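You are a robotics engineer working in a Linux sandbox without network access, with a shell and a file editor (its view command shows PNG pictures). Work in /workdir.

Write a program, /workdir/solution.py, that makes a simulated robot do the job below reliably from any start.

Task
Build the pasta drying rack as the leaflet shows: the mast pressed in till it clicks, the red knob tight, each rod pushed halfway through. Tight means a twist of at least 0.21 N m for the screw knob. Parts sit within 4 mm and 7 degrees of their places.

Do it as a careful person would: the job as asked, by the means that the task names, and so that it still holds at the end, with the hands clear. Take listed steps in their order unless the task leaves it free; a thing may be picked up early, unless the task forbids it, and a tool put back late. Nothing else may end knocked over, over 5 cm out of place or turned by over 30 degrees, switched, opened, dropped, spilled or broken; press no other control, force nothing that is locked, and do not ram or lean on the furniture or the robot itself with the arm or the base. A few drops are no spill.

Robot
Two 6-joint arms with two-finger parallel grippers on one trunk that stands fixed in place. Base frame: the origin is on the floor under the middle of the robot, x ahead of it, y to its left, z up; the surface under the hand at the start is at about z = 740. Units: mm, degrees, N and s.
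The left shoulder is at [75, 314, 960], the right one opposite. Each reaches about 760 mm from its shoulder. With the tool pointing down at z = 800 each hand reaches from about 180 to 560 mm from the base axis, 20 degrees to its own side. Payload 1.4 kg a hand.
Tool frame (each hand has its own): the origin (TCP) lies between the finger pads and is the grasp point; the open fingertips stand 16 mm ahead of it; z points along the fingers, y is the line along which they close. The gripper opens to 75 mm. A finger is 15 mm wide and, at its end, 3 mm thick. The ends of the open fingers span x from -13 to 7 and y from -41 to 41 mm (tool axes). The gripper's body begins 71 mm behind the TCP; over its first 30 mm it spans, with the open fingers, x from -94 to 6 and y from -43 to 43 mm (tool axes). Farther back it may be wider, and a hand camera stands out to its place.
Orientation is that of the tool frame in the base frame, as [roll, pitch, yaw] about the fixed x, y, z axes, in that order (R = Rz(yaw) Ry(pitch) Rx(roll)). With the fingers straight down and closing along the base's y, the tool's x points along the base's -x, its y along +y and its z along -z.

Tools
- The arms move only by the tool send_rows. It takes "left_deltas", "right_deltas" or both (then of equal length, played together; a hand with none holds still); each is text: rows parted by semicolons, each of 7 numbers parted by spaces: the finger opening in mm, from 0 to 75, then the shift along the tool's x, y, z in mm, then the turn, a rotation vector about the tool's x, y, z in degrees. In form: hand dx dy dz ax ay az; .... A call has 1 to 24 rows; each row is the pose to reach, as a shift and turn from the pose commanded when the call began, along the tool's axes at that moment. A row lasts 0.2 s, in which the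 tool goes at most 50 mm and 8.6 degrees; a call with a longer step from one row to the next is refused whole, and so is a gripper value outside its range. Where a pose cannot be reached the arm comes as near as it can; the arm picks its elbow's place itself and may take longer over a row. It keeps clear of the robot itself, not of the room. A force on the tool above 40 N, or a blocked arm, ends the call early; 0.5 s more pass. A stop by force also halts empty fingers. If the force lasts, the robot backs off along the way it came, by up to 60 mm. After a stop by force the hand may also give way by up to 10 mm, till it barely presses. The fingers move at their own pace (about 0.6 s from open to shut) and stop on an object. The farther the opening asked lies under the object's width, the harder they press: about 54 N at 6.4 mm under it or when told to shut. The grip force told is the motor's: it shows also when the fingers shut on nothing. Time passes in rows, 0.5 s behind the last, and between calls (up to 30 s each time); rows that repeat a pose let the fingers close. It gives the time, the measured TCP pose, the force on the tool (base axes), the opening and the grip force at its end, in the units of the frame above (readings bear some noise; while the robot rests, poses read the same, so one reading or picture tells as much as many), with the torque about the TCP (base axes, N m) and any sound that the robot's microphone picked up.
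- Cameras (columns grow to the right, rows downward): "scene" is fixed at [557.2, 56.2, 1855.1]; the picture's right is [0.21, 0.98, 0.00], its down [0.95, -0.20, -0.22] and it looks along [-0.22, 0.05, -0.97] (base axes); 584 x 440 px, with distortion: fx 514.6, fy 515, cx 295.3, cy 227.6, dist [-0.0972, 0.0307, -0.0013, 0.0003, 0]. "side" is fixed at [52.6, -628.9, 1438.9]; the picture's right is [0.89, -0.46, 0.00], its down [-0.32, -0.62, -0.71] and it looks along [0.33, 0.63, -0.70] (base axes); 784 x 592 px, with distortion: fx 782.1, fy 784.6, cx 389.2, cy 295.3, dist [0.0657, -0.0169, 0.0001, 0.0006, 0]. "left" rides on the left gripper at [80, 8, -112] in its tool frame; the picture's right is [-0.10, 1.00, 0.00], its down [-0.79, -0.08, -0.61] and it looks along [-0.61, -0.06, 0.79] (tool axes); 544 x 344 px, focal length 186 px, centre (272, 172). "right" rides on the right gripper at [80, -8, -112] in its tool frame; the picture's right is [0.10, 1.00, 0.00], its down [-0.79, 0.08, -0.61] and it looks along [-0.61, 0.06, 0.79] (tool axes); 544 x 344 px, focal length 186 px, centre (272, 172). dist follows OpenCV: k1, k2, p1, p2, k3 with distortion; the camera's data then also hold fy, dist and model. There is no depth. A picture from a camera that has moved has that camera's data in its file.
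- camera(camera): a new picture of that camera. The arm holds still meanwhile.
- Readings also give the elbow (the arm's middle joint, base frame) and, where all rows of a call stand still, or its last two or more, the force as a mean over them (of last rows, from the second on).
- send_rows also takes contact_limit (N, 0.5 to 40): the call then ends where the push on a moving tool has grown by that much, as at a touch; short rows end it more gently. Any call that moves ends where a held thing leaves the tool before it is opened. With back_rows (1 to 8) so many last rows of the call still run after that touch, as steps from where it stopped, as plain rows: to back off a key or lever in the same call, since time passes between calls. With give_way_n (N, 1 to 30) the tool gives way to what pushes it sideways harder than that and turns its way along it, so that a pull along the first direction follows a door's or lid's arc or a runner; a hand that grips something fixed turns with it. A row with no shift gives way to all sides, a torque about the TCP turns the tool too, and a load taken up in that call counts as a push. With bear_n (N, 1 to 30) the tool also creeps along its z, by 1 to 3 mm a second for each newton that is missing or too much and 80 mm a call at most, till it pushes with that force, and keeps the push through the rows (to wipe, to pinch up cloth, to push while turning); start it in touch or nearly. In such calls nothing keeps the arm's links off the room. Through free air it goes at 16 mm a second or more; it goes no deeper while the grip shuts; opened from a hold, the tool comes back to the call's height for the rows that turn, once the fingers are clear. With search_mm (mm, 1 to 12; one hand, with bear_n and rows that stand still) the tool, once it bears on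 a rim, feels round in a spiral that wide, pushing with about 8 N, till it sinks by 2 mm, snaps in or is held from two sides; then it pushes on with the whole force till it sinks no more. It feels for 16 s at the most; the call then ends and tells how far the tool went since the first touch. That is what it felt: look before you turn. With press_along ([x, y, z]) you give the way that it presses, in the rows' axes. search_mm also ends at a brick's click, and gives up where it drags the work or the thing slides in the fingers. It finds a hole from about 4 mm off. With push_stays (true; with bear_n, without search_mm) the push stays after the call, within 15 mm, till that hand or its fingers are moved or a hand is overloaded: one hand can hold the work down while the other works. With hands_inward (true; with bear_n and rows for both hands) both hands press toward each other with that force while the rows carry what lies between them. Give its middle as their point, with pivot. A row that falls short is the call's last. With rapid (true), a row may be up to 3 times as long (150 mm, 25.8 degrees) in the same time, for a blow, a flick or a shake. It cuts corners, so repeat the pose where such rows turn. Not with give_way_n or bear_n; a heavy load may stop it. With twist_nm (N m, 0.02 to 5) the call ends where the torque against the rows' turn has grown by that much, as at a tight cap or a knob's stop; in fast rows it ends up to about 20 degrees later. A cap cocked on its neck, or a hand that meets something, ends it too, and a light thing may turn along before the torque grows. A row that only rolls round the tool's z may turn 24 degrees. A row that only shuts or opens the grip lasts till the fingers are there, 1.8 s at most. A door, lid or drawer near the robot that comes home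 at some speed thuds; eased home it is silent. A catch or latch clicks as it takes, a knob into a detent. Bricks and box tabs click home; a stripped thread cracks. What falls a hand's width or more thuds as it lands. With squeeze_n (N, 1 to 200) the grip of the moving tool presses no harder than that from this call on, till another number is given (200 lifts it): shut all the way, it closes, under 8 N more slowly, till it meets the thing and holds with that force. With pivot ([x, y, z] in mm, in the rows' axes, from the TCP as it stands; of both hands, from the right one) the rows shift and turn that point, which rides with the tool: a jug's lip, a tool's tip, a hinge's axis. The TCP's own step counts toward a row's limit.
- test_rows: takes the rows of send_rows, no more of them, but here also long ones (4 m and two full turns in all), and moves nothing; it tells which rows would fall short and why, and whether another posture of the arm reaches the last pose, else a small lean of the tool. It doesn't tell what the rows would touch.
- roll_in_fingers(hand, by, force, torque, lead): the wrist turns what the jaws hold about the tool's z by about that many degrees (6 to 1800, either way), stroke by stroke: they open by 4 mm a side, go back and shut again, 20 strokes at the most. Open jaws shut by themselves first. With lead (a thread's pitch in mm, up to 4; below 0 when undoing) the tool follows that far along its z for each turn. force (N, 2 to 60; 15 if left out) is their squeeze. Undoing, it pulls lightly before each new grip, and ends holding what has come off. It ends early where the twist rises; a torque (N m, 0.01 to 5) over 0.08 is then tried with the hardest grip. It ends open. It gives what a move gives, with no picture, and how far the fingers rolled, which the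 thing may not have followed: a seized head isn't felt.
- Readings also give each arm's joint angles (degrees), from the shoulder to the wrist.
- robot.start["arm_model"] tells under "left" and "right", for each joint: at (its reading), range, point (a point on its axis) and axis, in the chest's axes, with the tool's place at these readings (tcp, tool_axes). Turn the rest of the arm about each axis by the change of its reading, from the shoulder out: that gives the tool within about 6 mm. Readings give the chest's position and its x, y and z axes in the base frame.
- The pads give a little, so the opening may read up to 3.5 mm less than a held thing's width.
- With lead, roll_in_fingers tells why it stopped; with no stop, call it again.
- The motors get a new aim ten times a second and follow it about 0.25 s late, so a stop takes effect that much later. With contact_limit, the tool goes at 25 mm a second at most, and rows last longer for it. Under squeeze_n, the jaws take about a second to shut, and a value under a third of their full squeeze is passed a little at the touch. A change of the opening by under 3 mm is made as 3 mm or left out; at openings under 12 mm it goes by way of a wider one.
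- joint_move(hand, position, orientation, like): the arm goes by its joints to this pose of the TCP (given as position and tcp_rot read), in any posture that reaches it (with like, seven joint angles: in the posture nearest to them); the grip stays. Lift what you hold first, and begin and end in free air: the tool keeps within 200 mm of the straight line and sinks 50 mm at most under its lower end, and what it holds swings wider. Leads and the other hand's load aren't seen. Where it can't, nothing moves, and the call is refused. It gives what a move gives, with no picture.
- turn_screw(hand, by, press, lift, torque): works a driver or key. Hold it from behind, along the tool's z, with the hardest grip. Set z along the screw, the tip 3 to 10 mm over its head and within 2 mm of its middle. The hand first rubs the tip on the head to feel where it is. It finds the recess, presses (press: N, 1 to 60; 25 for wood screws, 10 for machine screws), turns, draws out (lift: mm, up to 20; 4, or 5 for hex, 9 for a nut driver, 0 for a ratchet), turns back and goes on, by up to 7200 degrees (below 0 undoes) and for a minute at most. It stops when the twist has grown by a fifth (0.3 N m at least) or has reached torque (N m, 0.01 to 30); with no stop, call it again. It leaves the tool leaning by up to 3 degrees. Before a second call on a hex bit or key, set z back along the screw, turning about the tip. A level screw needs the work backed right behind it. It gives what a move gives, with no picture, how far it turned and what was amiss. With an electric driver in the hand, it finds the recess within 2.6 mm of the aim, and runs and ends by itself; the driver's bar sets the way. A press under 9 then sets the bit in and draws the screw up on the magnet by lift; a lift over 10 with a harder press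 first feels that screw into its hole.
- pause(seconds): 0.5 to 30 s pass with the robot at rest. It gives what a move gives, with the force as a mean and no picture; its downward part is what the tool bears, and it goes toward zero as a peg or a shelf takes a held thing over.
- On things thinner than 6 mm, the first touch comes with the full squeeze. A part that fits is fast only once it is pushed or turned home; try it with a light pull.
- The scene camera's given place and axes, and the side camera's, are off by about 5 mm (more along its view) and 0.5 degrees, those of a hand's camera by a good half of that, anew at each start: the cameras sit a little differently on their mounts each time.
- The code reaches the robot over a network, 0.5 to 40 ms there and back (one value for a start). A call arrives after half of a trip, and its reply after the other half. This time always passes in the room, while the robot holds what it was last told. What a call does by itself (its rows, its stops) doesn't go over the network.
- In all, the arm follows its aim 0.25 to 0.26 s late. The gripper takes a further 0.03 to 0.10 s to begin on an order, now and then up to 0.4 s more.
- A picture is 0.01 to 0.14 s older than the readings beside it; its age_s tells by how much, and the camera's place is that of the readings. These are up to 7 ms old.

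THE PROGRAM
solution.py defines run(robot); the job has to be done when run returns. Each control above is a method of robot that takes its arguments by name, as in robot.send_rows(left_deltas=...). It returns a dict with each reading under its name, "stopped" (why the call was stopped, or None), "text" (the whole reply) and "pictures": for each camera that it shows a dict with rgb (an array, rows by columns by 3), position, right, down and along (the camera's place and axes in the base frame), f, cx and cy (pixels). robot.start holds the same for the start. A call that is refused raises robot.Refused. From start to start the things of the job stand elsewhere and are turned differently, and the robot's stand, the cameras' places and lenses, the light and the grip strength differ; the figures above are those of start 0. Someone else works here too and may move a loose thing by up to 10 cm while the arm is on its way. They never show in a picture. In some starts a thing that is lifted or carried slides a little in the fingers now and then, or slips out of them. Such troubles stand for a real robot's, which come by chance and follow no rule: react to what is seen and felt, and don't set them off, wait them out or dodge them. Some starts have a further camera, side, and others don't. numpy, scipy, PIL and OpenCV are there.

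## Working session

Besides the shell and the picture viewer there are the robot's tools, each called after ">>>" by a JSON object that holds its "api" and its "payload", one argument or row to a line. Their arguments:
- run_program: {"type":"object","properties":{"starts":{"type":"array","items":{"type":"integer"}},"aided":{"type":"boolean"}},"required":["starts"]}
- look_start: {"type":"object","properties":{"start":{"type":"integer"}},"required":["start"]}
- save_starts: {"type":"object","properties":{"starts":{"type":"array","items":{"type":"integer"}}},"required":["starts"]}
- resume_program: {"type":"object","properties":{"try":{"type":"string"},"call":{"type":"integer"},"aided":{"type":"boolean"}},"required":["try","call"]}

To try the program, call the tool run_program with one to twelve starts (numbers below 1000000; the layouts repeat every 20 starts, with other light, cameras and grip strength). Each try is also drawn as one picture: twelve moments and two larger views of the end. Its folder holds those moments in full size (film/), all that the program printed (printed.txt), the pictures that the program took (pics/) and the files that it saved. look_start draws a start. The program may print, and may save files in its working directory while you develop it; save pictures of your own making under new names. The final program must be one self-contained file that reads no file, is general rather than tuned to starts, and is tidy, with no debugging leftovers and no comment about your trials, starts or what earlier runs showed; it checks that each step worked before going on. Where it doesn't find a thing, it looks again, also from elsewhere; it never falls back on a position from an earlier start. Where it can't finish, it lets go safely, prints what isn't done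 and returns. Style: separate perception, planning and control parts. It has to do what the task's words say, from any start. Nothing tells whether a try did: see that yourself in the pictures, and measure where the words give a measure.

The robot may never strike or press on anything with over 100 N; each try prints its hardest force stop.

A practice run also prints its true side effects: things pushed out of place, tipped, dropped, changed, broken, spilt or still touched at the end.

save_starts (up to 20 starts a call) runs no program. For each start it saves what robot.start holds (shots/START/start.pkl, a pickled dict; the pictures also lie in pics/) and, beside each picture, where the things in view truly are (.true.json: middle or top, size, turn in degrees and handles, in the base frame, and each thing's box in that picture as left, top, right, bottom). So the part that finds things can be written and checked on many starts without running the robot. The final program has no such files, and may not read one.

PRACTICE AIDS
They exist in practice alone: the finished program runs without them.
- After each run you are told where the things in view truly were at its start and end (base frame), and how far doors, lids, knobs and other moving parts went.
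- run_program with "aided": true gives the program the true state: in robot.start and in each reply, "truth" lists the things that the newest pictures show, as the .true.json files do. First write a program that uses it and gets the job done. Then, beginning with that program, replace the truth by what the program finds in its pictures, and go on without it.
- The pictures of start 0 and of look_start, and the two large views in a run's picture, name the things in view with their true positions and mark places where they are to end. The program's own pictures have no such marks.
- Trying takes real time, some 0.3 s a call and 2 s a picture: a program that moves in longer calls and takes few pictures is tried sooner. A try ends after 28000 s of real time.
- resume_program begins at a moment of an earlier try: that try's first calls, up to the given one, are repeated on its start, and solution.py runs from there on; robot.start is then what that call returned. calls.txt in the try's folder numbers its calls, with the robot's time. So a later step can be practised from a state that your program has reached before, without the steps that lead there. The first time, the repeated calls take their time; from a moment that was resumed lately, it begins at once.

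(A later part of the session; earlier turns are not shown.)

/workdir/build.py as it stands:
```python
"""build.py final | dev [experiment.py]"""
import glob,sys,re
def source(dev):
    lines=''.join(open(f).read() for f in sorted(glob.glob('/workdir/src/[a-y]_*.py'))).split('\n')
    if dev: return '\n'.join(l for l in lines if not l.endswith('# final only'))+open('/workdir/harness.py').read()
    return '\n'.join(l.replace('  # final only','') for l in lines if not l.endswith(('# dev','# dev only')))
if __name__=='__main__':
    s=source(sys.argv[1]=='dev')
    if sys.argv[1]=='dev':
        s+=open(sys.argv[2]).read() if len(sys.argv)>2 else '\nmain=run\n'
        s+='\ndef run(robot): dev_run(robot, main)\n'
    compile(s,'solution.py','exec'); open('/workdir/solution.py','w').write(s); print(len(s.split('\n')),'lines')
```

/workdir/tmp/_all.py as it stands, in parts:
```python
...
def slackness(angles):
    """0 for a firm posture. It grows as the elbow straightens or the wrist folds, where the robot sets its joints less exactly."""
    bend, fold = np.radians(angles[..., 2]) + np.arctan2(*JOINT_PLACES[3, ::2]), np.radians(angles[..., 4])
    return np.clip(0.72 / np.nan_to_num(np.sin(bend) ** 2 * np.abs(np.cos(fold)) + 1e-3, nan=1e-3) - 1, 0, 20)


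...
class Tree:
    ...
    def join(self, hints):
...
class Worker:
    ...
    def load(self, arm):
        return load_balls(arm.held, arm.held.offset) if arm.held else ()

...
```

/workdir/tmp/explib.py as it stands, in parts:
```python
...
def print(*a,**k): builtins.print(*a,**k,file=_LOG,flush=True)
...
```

View /workdir/tmp/a.png

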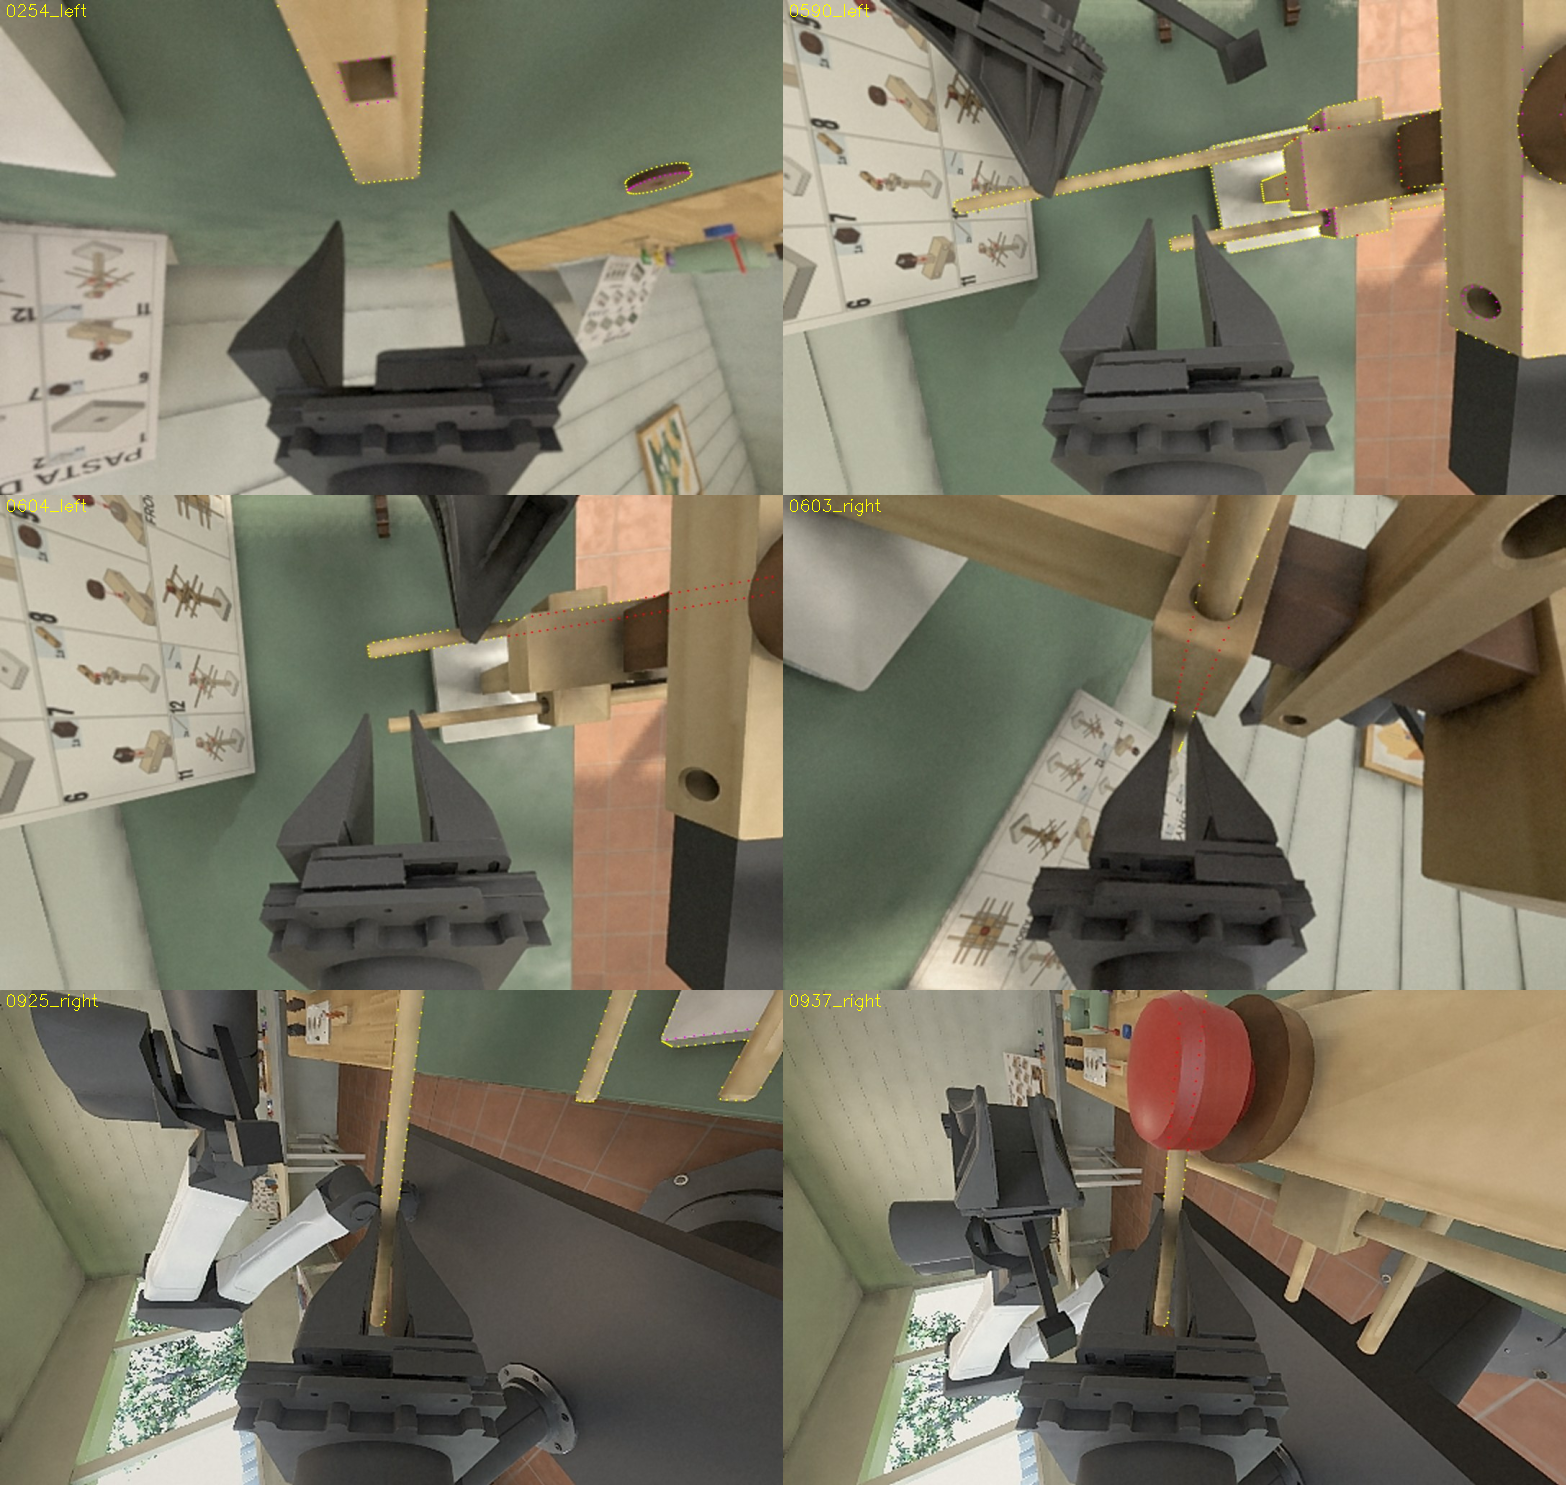

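```bash
cd /workdir && cat > tmp/r1.py <<'E'
from dev import *
import re
for s in (0,3,4):
    run=f'025_start{s}'; T={t[0]:t for t in pickle.load(open(f'runs/{run}/traces.pkl','rb'))}; on=False
    for l in open(f'runs/{run}/log.txt'):
        m=re.match(r'\s*(\d+)\s+([\d.]+) +(.*)',l)
        if not m: continue
        n,t,x=int(m[1]),m[2],m[3]
        if x.startswith('approach'): on=x.startswith('approach rod'); 
        if not on: continue
        if x.startswith('approach'): print('\n',s,n,x[9:100],end='\n    '); first=True
        if x.startswith('align'): print('A%s(%s)'%('' if 'True' in x else '?',' '.join('%.1f'%float(v) for v in re.findall(r'-?[\d.]+',x)[1:3])),end=' ')
        if x.startswith('push'):
            v=[float(v) for v in re.findall(r'-?[\d.]+',x)]
            if first: print('q',T[n][4].round().astype(int),'slack %.1f'%slackness(T[n][4]),end='\n    '); first=False
            print('%s%.0f(%.0f,%.0f°)'%('F%.1f '%v[0] if v[0] else '',v[1],np.hypot(*v[2:4]),np.hypot(*v[5:7])),end=' ')
        if x.startswith(('stuck','rod at','released')): print('|',x[:28],end=' | ')
E
./py tmp/r1.py
```

```text
 0 539 rod left -4.44 stop 0.00 [450.98 60.36 934.47] [0.26 -0.93 -0.24]
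    A(-1.9 0.9) A(0.7 -1.2) A(0.2 0.2) q [ -9  54  73  -8  59 -57] slack 0.9
    148(4,1°) 147(8,2°) F1.5 148(8,2°) F3.0 148(9,2°) | stuck at -1.05 [1.55 -4.60 - | A(3.0 0.6) A(0.4 -0.1) 145(5,1°) 139(4,1°) 112(1,1°) 87(2,2°) 62(1,1°) 35(2,1°) 12(2,0°) | rod at 11.83 [0.65 1.30 -0.0 | | rod at -0.89 [-0.27 2.86 0.0 | | released rod -1.04 [1.29 -0. | 
 0 599 rod right -2.13 stop 0.00 [401.85 -11.07 933.85] [0.50 0.84 -0.23]
    A(-0.9 2.4) A(-0.1 -0.1) q [ 16  44  98 -31 -43  74] slack 0.0
    143(1,0°) 138(0,0°) 114(1,0°) 90(1,0°) 64(1,0°) 39(1,0°) 13(1,0°) | rod at 12.41 [-1.82 -0.47 0. | | rod at 0.05 [-1.74 -0.04 0.0 | | released rod 0.03 [-0.16 -0. | 
 0 663 rod left -2.96 stop 0.00 [384.70 125.89 996.20] [0.26 -0.29 -0.92]
    A(-7.6 0.6) A(0.2 -0.5) q [ 11  -2 108  59  15 -78] slack 0.0
    145(0,0°) 138(0,0°) 110(2,0°) 87(1,0°) 62(2,0°) 37(2,0°) 12(3,0°) | rod at 12.18 [0.02 -2.38 0.0 | | rod at 0.29 [-0.33 -2.28 0.0 | | released rod 0.58 [-0.03 0.0 | 
 0 696 rod right -1.73 stop 0.00 [300.33 75.13 985.20] [0.75 0.49 -0.45]
    A(-2.9 0.1) A(0.9 0.9) A(-0.3 -0.6) q [ 77  39  76  13  39 -46] slack 0.2
    145(1,0°) 144(3,2°) F1.5 133(1,1°) 109(1,0°) 84(1,0°) 60(1,0°) 34(1,1°) 10(1,0°) | rod at 9.65 [-1.41 -0.66 0.0 | | rod at -0.84 [-0.96 -0.39 -0 | | released rod -0.79 [-0.03 0. | 
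 0 736 rod right -4.30 stop 0.00 [294.28 73.29 1034.87] [0.08 0.86 -0.50]
    A(0.9 3.6) A(0.1 -1.1) A(0.2 -0.2) q [ 79 -20 136   6  -6 -92] slack 0.0
    148(2,0°) 146(6,1°) F1.5 134(1,0°) 110(1,0°) 85(1,0°) 61(1,0°) 37(0,0°) 13(1,0°) | rod at 12.22 [0.58 -0.09 0.0 | | rod at -0.66 [0.30 -0.36 -0. | | released rod -1.43 [0.35 0.2 | 
 0 781 rod right -0.76 stop 0.00 [448.75 -39.62 1034.00] [0.58 0.79 -0.21]
    A(3.0 0.9) A(0.7 -0.2) A(0.2 0.2) q [ 12  38  83 -13 -41  74] slack 0.1
    145(1,0°) 137(1,0°) 113(1,0°) 88(1,0°) 63(2,1°) 39(1,0°) 14(0,0°) 10(1,0°) | rod at 10.46 [0.22 -0.06 0.0 | | rod at -1.43 [0.11 -1.00 -0. | | released rod -1.46 [-0.01 -0 | 
 3 535 rod left -12.18 stop 0.00 [312.80 68.03 936.02] [0.69 -0.48 -0.54]
    A(-3.4 -5.1) A(-0.0 -0.5) q [-79 -42 159  16 -34 -84] slack 1.6
    144(1,0°) 138(1,0°) 112(1,0°) 86(1,0°) 61(0,0°) 37(1,0°) 12(1,0°) | rod at 13.05 [1.41 -0.23 -0. | | rod at 0.46 [1.06 -0.78 -0.0 | | released rod 0.25 [1.65 0.42 | 
 3 572 rod right -2.58 stop 0.00 [432.31 11.96 934.00] [0.52 0.83 -0.19]
    A(0.6 -8.5) A(0.0 -1.2) A(0.0 0.2) q [ 18  50  87 -29 -40  77] slack 0.0
    143(1,0°) 138(1,1°) 113(1,1°) 101(2,4°) 92(3,5°) 86(4,6°) F1.5 63(1,1°) F1.5 37(2,0°) F1.5 9(3,1°) | rod at 9.11 [-2.75 0.88 0.00 | | rod at 1.21 [-0.64 1.04 0.00 | | released rod 1.21 [-0.00 0.0 | 
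 4 429 rod left -10.32 stop 0.00 [250.95 64.71 937.57] [0.53 -0.58 -0.62]
    A(2.3 0.0) A(-0.1 2.1) A(0.2 -0.6) q [-96 -43 155  25 -36 -99] slack 1.2
    144(1,0°) 143(6,1°) F1.5 139(4,1°) 116(3,1°) 93(3,0°) 70(3,0°) 47(3,0°) 23(3,0°) 11(1,0°) | rod at 12.95 [-1.36 -0.33 -0 | | rod at 0.86 [0.26 -0.24 -0.0 | | released rod 1.16 [0.80 0.76 | 
 4 473 rod right -3.36 stop 0.00 [426.29 13.74 933.88] [0.51 0.83 -0.22]
    A(0.8 1.9) A(0.3 -0.4) q [ 19  46  93 -34 -39  73] slack 0.0
    148(4,1°) 148(3,2°) F1.5 148(4,2°) F3.0 148(4,2°) | stuck at -0.18 [2.09 -2.82 0 | A(0.5 0.7) A(1.0 0.0) A(0.2 0.2) 144(0,1°) 137(1,0°) 112(1,1°) 88(1,1°) 64(1,1°) 39(1,0°) 15(1,0°) 10(1,0°) | rod at 10.38 [0.20 0.11 0.00 | | rod at 0.53 [-0.16 -0.43 0.0 | | released rod 0.39 [0.02 -0.2 | 
 4 529 rod right -1.69 stop 0.00 [425.22 -63.24 988.56] [0.13 0.66 -0.74]
    A(1.7 -0.6) A(0.2 0.8) A(-0.1 1.3) A(-1.3 1.9) A(-1.4 1.7) q [  2  12  93  61 -41 -91] slack 0.0
    148(2,1°) 147(2,1°) F1.5 146(4,1°) F3.0 143(4,1°) F3.0 143(4,1°) | stuck at -3.51 [1.61 0.07 -0 | A(-0.4 2.4) A(-0.5 0.9) A(-0.3 0.8) A(-0.5 0.8) 149(2,1°) 148(3,1°) F1.5 147(3,1°) F3.0 143(3,1°) F3.0 142(3,1°) | stuck at -5.25 [1.05 -3.05 - | A(0.0 1.7) A(-0.5 0.9) A(1.4 -2.0) A(-0.9 -0.2) A(-0.5 -0.4) 149(4,1°) F1.5 148(4,1°) F3.0 144(4,1°) F3.0 142(3,1°) F3.0 141(3,1°) | stuck at -5.97 [2.66 -2.89 0 | A(-0.2 0.3) 149(3,1°) F1.5 147(3,1°) F3.0 145(3,1°) | stuck at -3.12 [1.36 -2.78 0 | 
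 4 630 rod right -2.42 stop 0.00 [425.33 -60.87 987.60] [0.15 0.64 -0.75]
    A(-1.1 -7.4) A(0.7 -0.3) A(-0.9 0.2) A(0.8 -0.6) A(-1.0 -0.5) q [  2  13  92  63 -40 -93] slack 0.0
    150(1,1°) F1.5 149(3,1°) F3.0 146(2,1°) F3.0 142(1,0°) F3.0 140(2,0°) | stuck at -7.20 [2.60 -0.23 0 | A(-3.0 1.6) A(-1.3 -0.3) A(1.5 -0.2) A(-0.2 -0.4) 150(2,1°) F1.5 148(2,1°) F3.0 144(2,1°) F3.0 141(3,1°) F3.0 141(2,1°) | stuck at -6.95 [0.71 -2.28 0 | A(-1.8 2.1) A(0.7 -0.4) A(0.5 -0.3) 149(2,1°) F1.5 147(3,1°) F3.0 144(2,1°) F3.0 141(3,1°) F3.0 141(3,1°) | stuck at -6.82 [1.87 -1.64 0 | A(-2.8 -0.4) A(2.2 -0.4) A(0.8 -0.1) A(-1.3 -0.2) A(-1.3 -0.3) 149(2,1°) F1.5 148(1,1°) F3.0 144(1,1°) F3.0 141(2,1°) F3.0 141(2,0°) | stuck at -6.71 [1.76 -1.03 0 | 
 4 761 rod left -1.33 stop 0.00 [400.77 153.60 996.09] [0.28 -0.51 -0.81]
    A(2.1 -0.6) A(0.1 0.2) q [ 23   4 109  61  36 -69] slack 0.0
    142(0,0°) 139(0,0°) 114(0,0°) 90(1,0°) 65(1,0°) 40(1,0°) 14(1,0°) 10(0,0°) | rod at 10.54 [-0.64 -0.95 0. | | rod at 0.47 [0.56 -0.91 0.00 | | released rod -0.27 [0.78 -0. | 
 4 800 rod right -0.98 stop 0.00 [338.62 -20.41 987.90] [0.36 0.55 -0.75]
    A(-3.2 2.7) A(-0.5 -0.4) q [ 20 -19 127  37 -23 -76] slack 0.0
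    148(4,1°) 147(8,2°) F1.5 148(10,2°) F3.0 149(10,3°) | stuck at -1.00 [8.29 2.93 0. | A(0.9 -1.0) A(0.4 0.0) 146(3,1°) 145(7,2°) F1.5 140(4,1°) 116(4,1°) 92(4,1°) 68(3,1°) 45(3,0°) 21(2,0°) 13(3,1°) | rod at 12.41 [-2.25 -0.14 0. | | rod at -0.77 [0.02 0.29 -0.0 | | released rod -0.66 [0.22 0.0 | 
 4 870 rod right -5.03 stop 0.00 [315.97 80.87 1039.42] [0.15 0.87 -0.48]
    A(-11.0 1.6) A(-1.4 0.0) A(-1.4 -0.2) A(15.6 0.6) A(-1.6 1.1) q [ 80 -24 139   2  -3 -95] slack 0.1
    148(6,1°) 147(9,2°) F1.5 147(11,2°) F3.0 147(11,2°) | stuck at -4.62 [13.65 2.32 0 | A(-2.8 -1.2) A(20.2 1.1) A(-27.1 -0.9) A(0.6 -0.3) 148(4,1°) 147(7,2°) F1.5 139(1,0°) 115(1,0°) 91(1,0°) 66(2,0°) 41(2,0°) 17(2,0°) 14(3,1°) 12(2,0°) | rod at 12.01 [0.61 0.79 0.00 | -0(1,0°) | rod at 0.00 [0.62 0.57 -0.00 | | released rod 0.00 [0.00 0.00 | 
```

```bash
cd /workdir && awk '$1>=529 && $1<=580' runs/025_start4/log.txt | grep -v "trials\|STATE" | cut -c1-170 | head -60; ls runs/025_start4/fit | awk '$1>="0531" && $1<="0570"' | tr '\n' ' '
```

```text
 529  885.9   pic 0529_right sup 1.00/407 
 529  885.9 in hand [-0.27 -0.05 0.32 0.12 -0.17 0.09] [1.00 11.00]
 529  885.9 approach rod right -1.69 stop 0.00 [425.22 -63.24 988.56] [0.13 0.66 -0.74]
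 530  890.8 doubts [3.67 4.65 12.68]
 534  899.4   pic 0533_right sup 0.99/339 
 534  899.4   pic 0534_left sup 0.83/453 mediu:0.79/80 short:0.72/29 space:0.41/29 long :0.78/65 space:0.78/46
 534  899.4 in hand [0.20 -0.10 0.03 0.13 0.30 0.11] [1.00 11.00 1.00 88.00]
 534  899.4   align True 25.06 [1.72 -0.57 -0.00 -0.12 0.25 0.09]
 539  903.6   pic 0538_right sup 0.99/334 
 539  903.6   pic 0539_left sup 0.83/448 colla:0.73/15 mediu:0.78/80 short:0.69/29 space:0.48/29 long :0.77/65 space:0.76/46 knob:0.73/15
 539  903.6 in hand [0.34 -0.05 -0.35 -0.13 -0.01 -0.12] [1.00 11.00 1.00 83.00]
 539  903.6   align True 3.92 [0.21 0.75 -0.00 -0.40 -0.50 0.07]
 542  905.6   pic 0541_right sup 0.99/334 
 542  905.6   pic 0542_left sup 0.81/449 colla:0.67/15 mediu:0.78/80 short:0.62/29 space:0.45/29 long :0.77/65 space:0.74/46 knob:0.73/15
 542  905.6 in hand [0.28 -0.03 -0.40 -0.18 -0.05 -0.16] [1.00 11.00 0.99 84.00]
 542  905.6   align True 4.87 [-0.14 1.27 -0.00 -0.50 -0.53 0.14]
 546  908.0   pic 0545_right sup 1.00/337 
 546  908.0   pic 0546_left sup 0.82/449 colla:0.67/15 mediu:0.78/80 short:0.69/29 space:0.52/29 space:0.74/46
 546  908.0 in hand [-0.06 -0.14 -0.15 -0.36 -0.17 -0.37] [1.00 11.00 1.00 83.00]
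 546  908.0   align True 3.87 [-1.27 1.89 -0.00 -0.48 -0.72 0.70]
 549  909.9   pic 0548_right sup 0.99/342 
 549  909.9   pic 0549_left sup 0.82/451 colla:0.67/15 mediu:0.76/80 short:0.72/29 space:0.45/29 space:0.76/46 knob:0.73/15
 549  909.9 in hand [0.26 0.04 -0.34 -0.23 -0.11 -0.24] [1.00 11.00 1.00 84.00]
 549  909.9   align True 5.38 [-1.43 1.70 -0.00 -0.27 -0.79 1.11]
 553  914.9   push 0.0 N left 148.12 [2.09 -0.52 -0.00 0.32 0.76 0.35] [0.77 -1.49 1.26 -1.62 0.04 0.89]
 554  916.5   push 0.0 N left 147.37 [2.39 -0.56 -0.00 0.59 0.87 0.31] [1.13 -1.16 0.87 -1.58 -1.89 0.97]
 555  918.0   push 1.5 N left 146.43 [3.98 -0.60 -0.00 0.62 0.84 0.44] [1.52 0.84 0.74 -1.25 -3.13 0.91]
 556  919.5   push 3.0 N left 143.35 [3.78 -0.86 -0.00 0.45 0.77 0.27] [1.60 0.79 -0.29 -0.84 -4.50 0.73]
 557  920.9   push 3.0 N left 143.05 [3.53 -1.11 -0.00 0.50 0.74 0.32] [1.72 0.42 0.20 -1.01 -4.59 0.81]
 559  920.9   pic 0558_right sup 0.99/345 
 559  920.9   pic 0559_left sup 0.56/451 colla:0.06/16 mediu:0.49/80 short:0.45/29 space:0.14/29 long :0.30/66 space:0.54/46 knob:0.00/15 rod:0.48/29
 559  920.9 in hand [0.08 -0.12 -0.74 -0.23 -0.48 -0.31] [1.00 11.00 1.00 83.00]
 559  920.9   stuck at -3.51 [1.61 0.07 -0.00 0.13 0.38 0.19]
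 563  924.4   pic 0562_right sup 0.99/343 
 563  924.4   pic 0563_left sup 0.82/450 colla:0.62/16 mediu:0.78/80 short:0.76/29 space:0.45/29 long :0.77/66 space:0.78/46
 563  924.4 in hand [0.19 -0.05 0.04 -0.21 0.11 -0.25] [1.00 12.00 1.00 83.00]
 563  924.4   align True 2.76 [-0.43 2.39 -0.00 -0.22 -0.06 0.37]
 568  927.6   pic 0567_right sup 0.99/351 
 568  927.6   pic 0568_left sup 0.82/452 colla:0.75/16 mediu:0.78/80 short:0.69/29 space:0.38/29 long :0.76/66 space:0.78/46
 568  927.6 in hand [0.07 0.02 0.14 -0.10 -0.15 -0.14] [1.00 13.00 1.00 85.00]
 568  927.6   align True 2.82 [-0.51 0.89 -0.00 -0.22 -0.07 0.08]
 573  930.9   pic 0572_right sup 0.97/347 short:0.73/22
 573  930.9   pic 0573_left sup 0.83/451 colla:0.62/16 short:0.72/29 space:0.52/29 long :0.79/66 space:0.76/46
 573  930.9 in hand [0.01 -0.00 0.29 -0.12 -0.13 -0.14] [1.00 13.00 1.00 84.00]
 573  930.9   align True 3.60 [-0.26 0.81 0.00 -0.15 -0.06 0.17]
 576  932.7   pic 0575_right sup 1.00/344 
 576  932.7   pic 0576_left sup 0.82/451 colla:0.62/16 short:0.72/29 space:0.52/29 long :0.77/66 space:0.72/46 knob:0.73/15
 576  932.7 in hand [-0.02 0.03 0.01 -0.05 -0.02 -0.06] [1.00 13.00 1.00 84.00]
 576  932.7   align True 3.84 [-0.48 0.77 -0.00 -0.08 -0.12 0.25]
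 577  935.2   push 0.0 N left 148.77 [1.39 -1.53 -0.00 0.34 0.43 -0.08] [0.98 -1.37 0.89 -1.27 0.34 1.21]
 578  936.6   push 0.0 N left 148.10 [2.50 -2.08 -0.00 0.71 0.35 0.31] [1.41 -1.23 0.79 -1.44 -1.28 1.28]
 579  938.1   push 1.5 N left 147.15 [2.47 -2.24 -0.00 0.75 0.74 0.22] [1.60 -1.22 0.28 -1.37 -2.93 0.95]
 580  939.5   push 3.0 N left 143.17 [2.76 -2.00 -0.00 0.54 0.35 0.07] [1.69 0.76 0.55 -0.59 -4.03 0.84]
0533_right.jpg 0534_left.jpg 0538_right.jpg 0539_left.jpg 0541_right.jpg 0542_left.jpg 0545_right.jpg 0546_left.jpg 0548_right.jpg 0549_left.jpg 0558_right.jpg 0559_left.jpg 0562_right.jpg 0563_left.jpg 0567_right.jpg 0568_left.jpg 
```

```bash
cd /workdir && ls && wc -l src/*.py
```

```text
build.py
crop.py
dev.py
harness.py
mont.py
pics
py
runs
shots
solution.py
src
start0
sub.py
tmp
   176 src/a_geometry.py
   161 src/b_parts.py
   193 src/c_arm.py
   428 src/d_vision.py
   181 src/e_finder.py
   166 src/f_room.py
   462 src/g_grasps.py
   239 src/h_control.py
   177 src/i_bench.py
   327 src/j_skills.py
   216 src/k_mating.py
   146 src/l_job.py
  2872 total
```

```bash
cd /workdir && cat src/i_bench.py
```

```text
# =====================================================================================
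# Perception: keeping track of the table and of the parts
# =====================================================================================

GRIPPED_SIGMA = np.array([0.8, 0.3, 0.8, 0.4, 1.2, 0.4])
SLID_SIGMA = np.array([5, 0.3, 5, 0.4, 6, 0.4])


def sees(edges, body, least=10):
    """Whether some picture shows the body where it is thought to be."""
    return any(share > 0.6 and count >= least for share, count in (one.support(body) for one in edges))


class Bench:
    """What is known of the table and the parts, kept up to date from pictures."""

    def __init__(self, rig):
        self.rig, self.estimator = rig, rig.estimator
        self.table = self.leaflet = self.rest = None
        self.parts, self.lies, self.astray = [], {}, set()

    @property
    def fittings(self):
        return [body for body in (self.leaflet, self.rest) if body]

    @property
    def known(self):
        return [part for part in self.parts if not any(part is lost or part.rides_on(lost) for lost in self.astray)]

    @property
    def missing(self):
        """The kinds of the parts that have to be sought."""
        found = collections.Counter(part.kind for part in self.parts if part not in self.astray)
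        return list((collections.Counter(KIT) - found).elements())

    def loose(self, kind):
        return [part for part in self.lies if part.kind == kind]

    def with_riders(self, base):
        return [base] + [part for part in self.parts if part.rides_on(base)]

    def room(self, arm, without=(), other_arm=True, also=()):
        other = self.rig.other(arm)
        bodies = [part for part in self.parts if part not in (arm.held, *without) and (other_arm or part is not other.held)]
        bodies += [STAND, *furniture(self.table), *self.fittings, *also]
        return Room(arm.hand, bodies + arm_bodies(other.hand) * other_arm)

    def rooms(self):
        """Each arm's room, with the other arm out of the way."""
        return [self.room(arm, other_arm=False) for arm in self.rig.arms.values()]

    def lay(self, part, lie, pose, sigma=LYING_SIGMA):
        """From now on the part lies on the table, at about the pose."""
        middle, axes = place(pose, part.shape.middle), pose[:3, :3] @ lie.pose[:3, :3].T
        pose = lie.at(*middle[:2], heading(axes[:, 0]))
        self.estimator.restart(part, pose, sigma, axes=shift(*middle))
        self.lies[part] = lie
        self.astray.discard(part)

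    def unsettle(self, part, distance, angle):
        """A lying part may have slid and turned by about so much."""
        self.estimator.loosen(part, (distance, distance, 0, 0, 0, angle), shift(*part.middle))

    def lose(self, part):
        """The part is not where it was thought to be. It stays there as an obstacle till it is found."""
        self.estimator.hand_over(part, None)
        self.lies.pop(part, None)
        self.astray.add(part)

    def _fit(self, pictures, unsure=(), guide=0, gone=0.0):
        """Fits all that is known to the pictures. The unsure bodies are first sought widely in the guiding picture."""
        estimator, bodies = self.estimator, self.known
        others = bodies + self.fittings[:1]
        for picture in pictures:
            blurs = {body: estimator.vagueness(picture, body) for body in bodies if body not in unsure}
            vague = [body for body, blur in blurs.items() if blur > 2.5]
            if 2 * len(vague) > np.count_nonzero(list(blurs.values())):
                gone = gone + estimator.scatter(picture, vague, others, (7, 4, 2.5, 1.5), caution=0.001)
        if unsure:
            gone = gone + estimator.scatter(pictures[guide], list(unsure), others)
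        return estimator.fit(pictures, bodies, others, gone=gone)

    def observe_held(self, part, pictures):
        """Like observe, for a part that may have slid or swung between the fingers."""
        estimator, hand, memory, trials = self.estimator, part.parent, self.estimator.remember(), []
        swings = (10, -10) if part.shape.size.max() < 50 else ()
        for guide, swing in [(None, 0), *((k, 0) for k in range(len(pictures))), *((0, swing) for swing in swings)]:
            estimator.recall(memory)
            part.offset = shift(0, 0, 10) @ rot_y(swing) @ shift(0, 0, -10) @ part.offset
            estimator.loosen(part, GRIPPED_SIGMA if guide is None else SLID_SIGMA, hand.pose)
            found = self._fit(pictures, [] if guide is None else [part], guide)
            trials.append((evidence(found, part), part.offset))
        (usual, at_rest), (best, offset) = trials[0], max(trials, key=lambda trial: trial[0])
        moved = np.linalg.norm(place(offset, part.shape.corners) - place(at_rest, part.shape.corners), axis=1).max()
        note('  trials', np.array([trial[0] for trial in trials]), moved)  # dev
        estimator.recall(memory)
        if best > usual + 2.5 and moved > 1.5:
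            part.offset = offset
            estimator.loosen(part, SLID_SIGMA / 2, hand.pose)
        else:
            estimator.loosen(part, GRIPPED_SIGMA, hand.pose)
        return self.observe(pictures=pictures)

    def observe(self, *names, pictures=None, unsure=()):
        """Takes pictures and fits all that is known to them. Gives the edges of those that fit; loses parts that don't."""
        pictures = pictures or [self.rig.picture(name) for name in names]
        estimator = self.estimator
        while pictures and self.known:
            memory = estimator.remember()
            found = self._fit(pictures, unsure)
            for edges in found:  # dev
                show(edges, estimator)  # dev
            poor = [edges for edges in found if len(edges) and edges.support()[0] < 0.45]
            strays = {part for edges in found if edges not in poor for part in self.lies
                      if edges.support(part)[0] < 0.4 and edges.support(part)[1] >= 16 and edges.size(part) > 12}
            if not poor and not strays:
                return found
            note('poor', len(poor), 'strays', [p.kind for p in strays])  # dev
            estimator.recall(memory)
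            pictures = [edges.picture for edges in found if edges not in poor]
            for part in strays:
                self.lose(part)
            unsure = [body for body in unsure if body in self.known]
        return []

    def foresee(self, arm, angles, joint, postures):
        """For each posture of the other arm: how unsure the pictures would leave the part of a joint, with the arm at angles."""
        estimator, watcher, doubts = self.estimator, self.rig.other(arm), []
        bodies = [body for body in self.known if np.linalg.norm(body.middle[:2] - joint.base.middle[:2]) < 200 or body is joint.part]

        def imagine(one, posture):
            estimator.fade(one.hand, 90)
            one.hand.set_motors(one.hand.motors_for(posture))
            estimator.foreseen(self.rig.screened(self.rig.blanks[one.side]), bodies, self.known)

        present = estimator.remember()
        estimator.loosen(joint.part, GRIPPED_SIGMA * 2, arm.hand.pose)
        imagine(arm, angles)
        ready = estimator.remember()
        for posture in postures:
            imagine(watcher, posture)
            variances = np.diag(estimator.doubt(joint.part, joint.base, joint.part.pose @ shift(*joint.nose)))
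            doubts.append(np.sqrt(variances @ (1, 1, 0.1, 0.2, 0.2, 0.2 * (joint.part.kind not in ROUND))))
            estimator.recall(ready)
        estimator.recall(present)
        return np.array(doubts)

    def search(self, picture, window=WHOLE_TABLE, any_lie=False):
        """Looks for the missing parts in a picture, and fits those that it finds."""
        known, fresh = self.known + self.fittings, []
        for body, lie in find_parts(picture, self.missing, known, window, any_lie):
            part = min((part for part in self.astray if part.kind == body.kind), default=body,
                       key=lambda part: np.linalg.norm(part.middle - body.middle))
            if part is body:
                self.parts.append(part)
            turns = [body.pose @ rot_z(yaw) for yaw in (range(0, 360, 90) if part.kind == "foot" else (0,))]
            self.lay(part, lie, max(turns, key=lambda pose: pose[:3, 0] @ part.pose[:3, 0]), LYING_SIGMA * (3, 3, 1, 1, 1, 1))
            fresh.append(part)
            note('found', part.kind, part.middle, lie.usual)  # dev
        if fresh:
            show(self.estimator.fit([picture], fresh, known + fresh, (3, 2))[0], self.estimator)  # dev only
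            self.estimator.fit([picture], fresh, known + fresh, (3, 2))  # final only
        rods = [rod for rod in self.loose("rod") if self.lies[rod].usual]
        if len(rods) == KIT.count("rod"):
            middle = np.mean([rod.middle for rod in rods], axis=0)
            self.rest = Body("rod rest", shift(*middle[:2], TABLE_Z) @ rot_z(heading(rods[0].pose[:3, 2]) + 90))

    def map_table(self, picture):
        """Notes the table's edges and the leaflet."""
        view = TopView(picture, [])
        span = view.table_span()
        if span is not None:
            self.table = span if self.table is None else np.array([np.minimum(self.table[0], span[0]),
                                                                   np.maximum(self.table[1], span[1])])
            self.leaflet = view.leaflet(self.table) or self.leaflet
```

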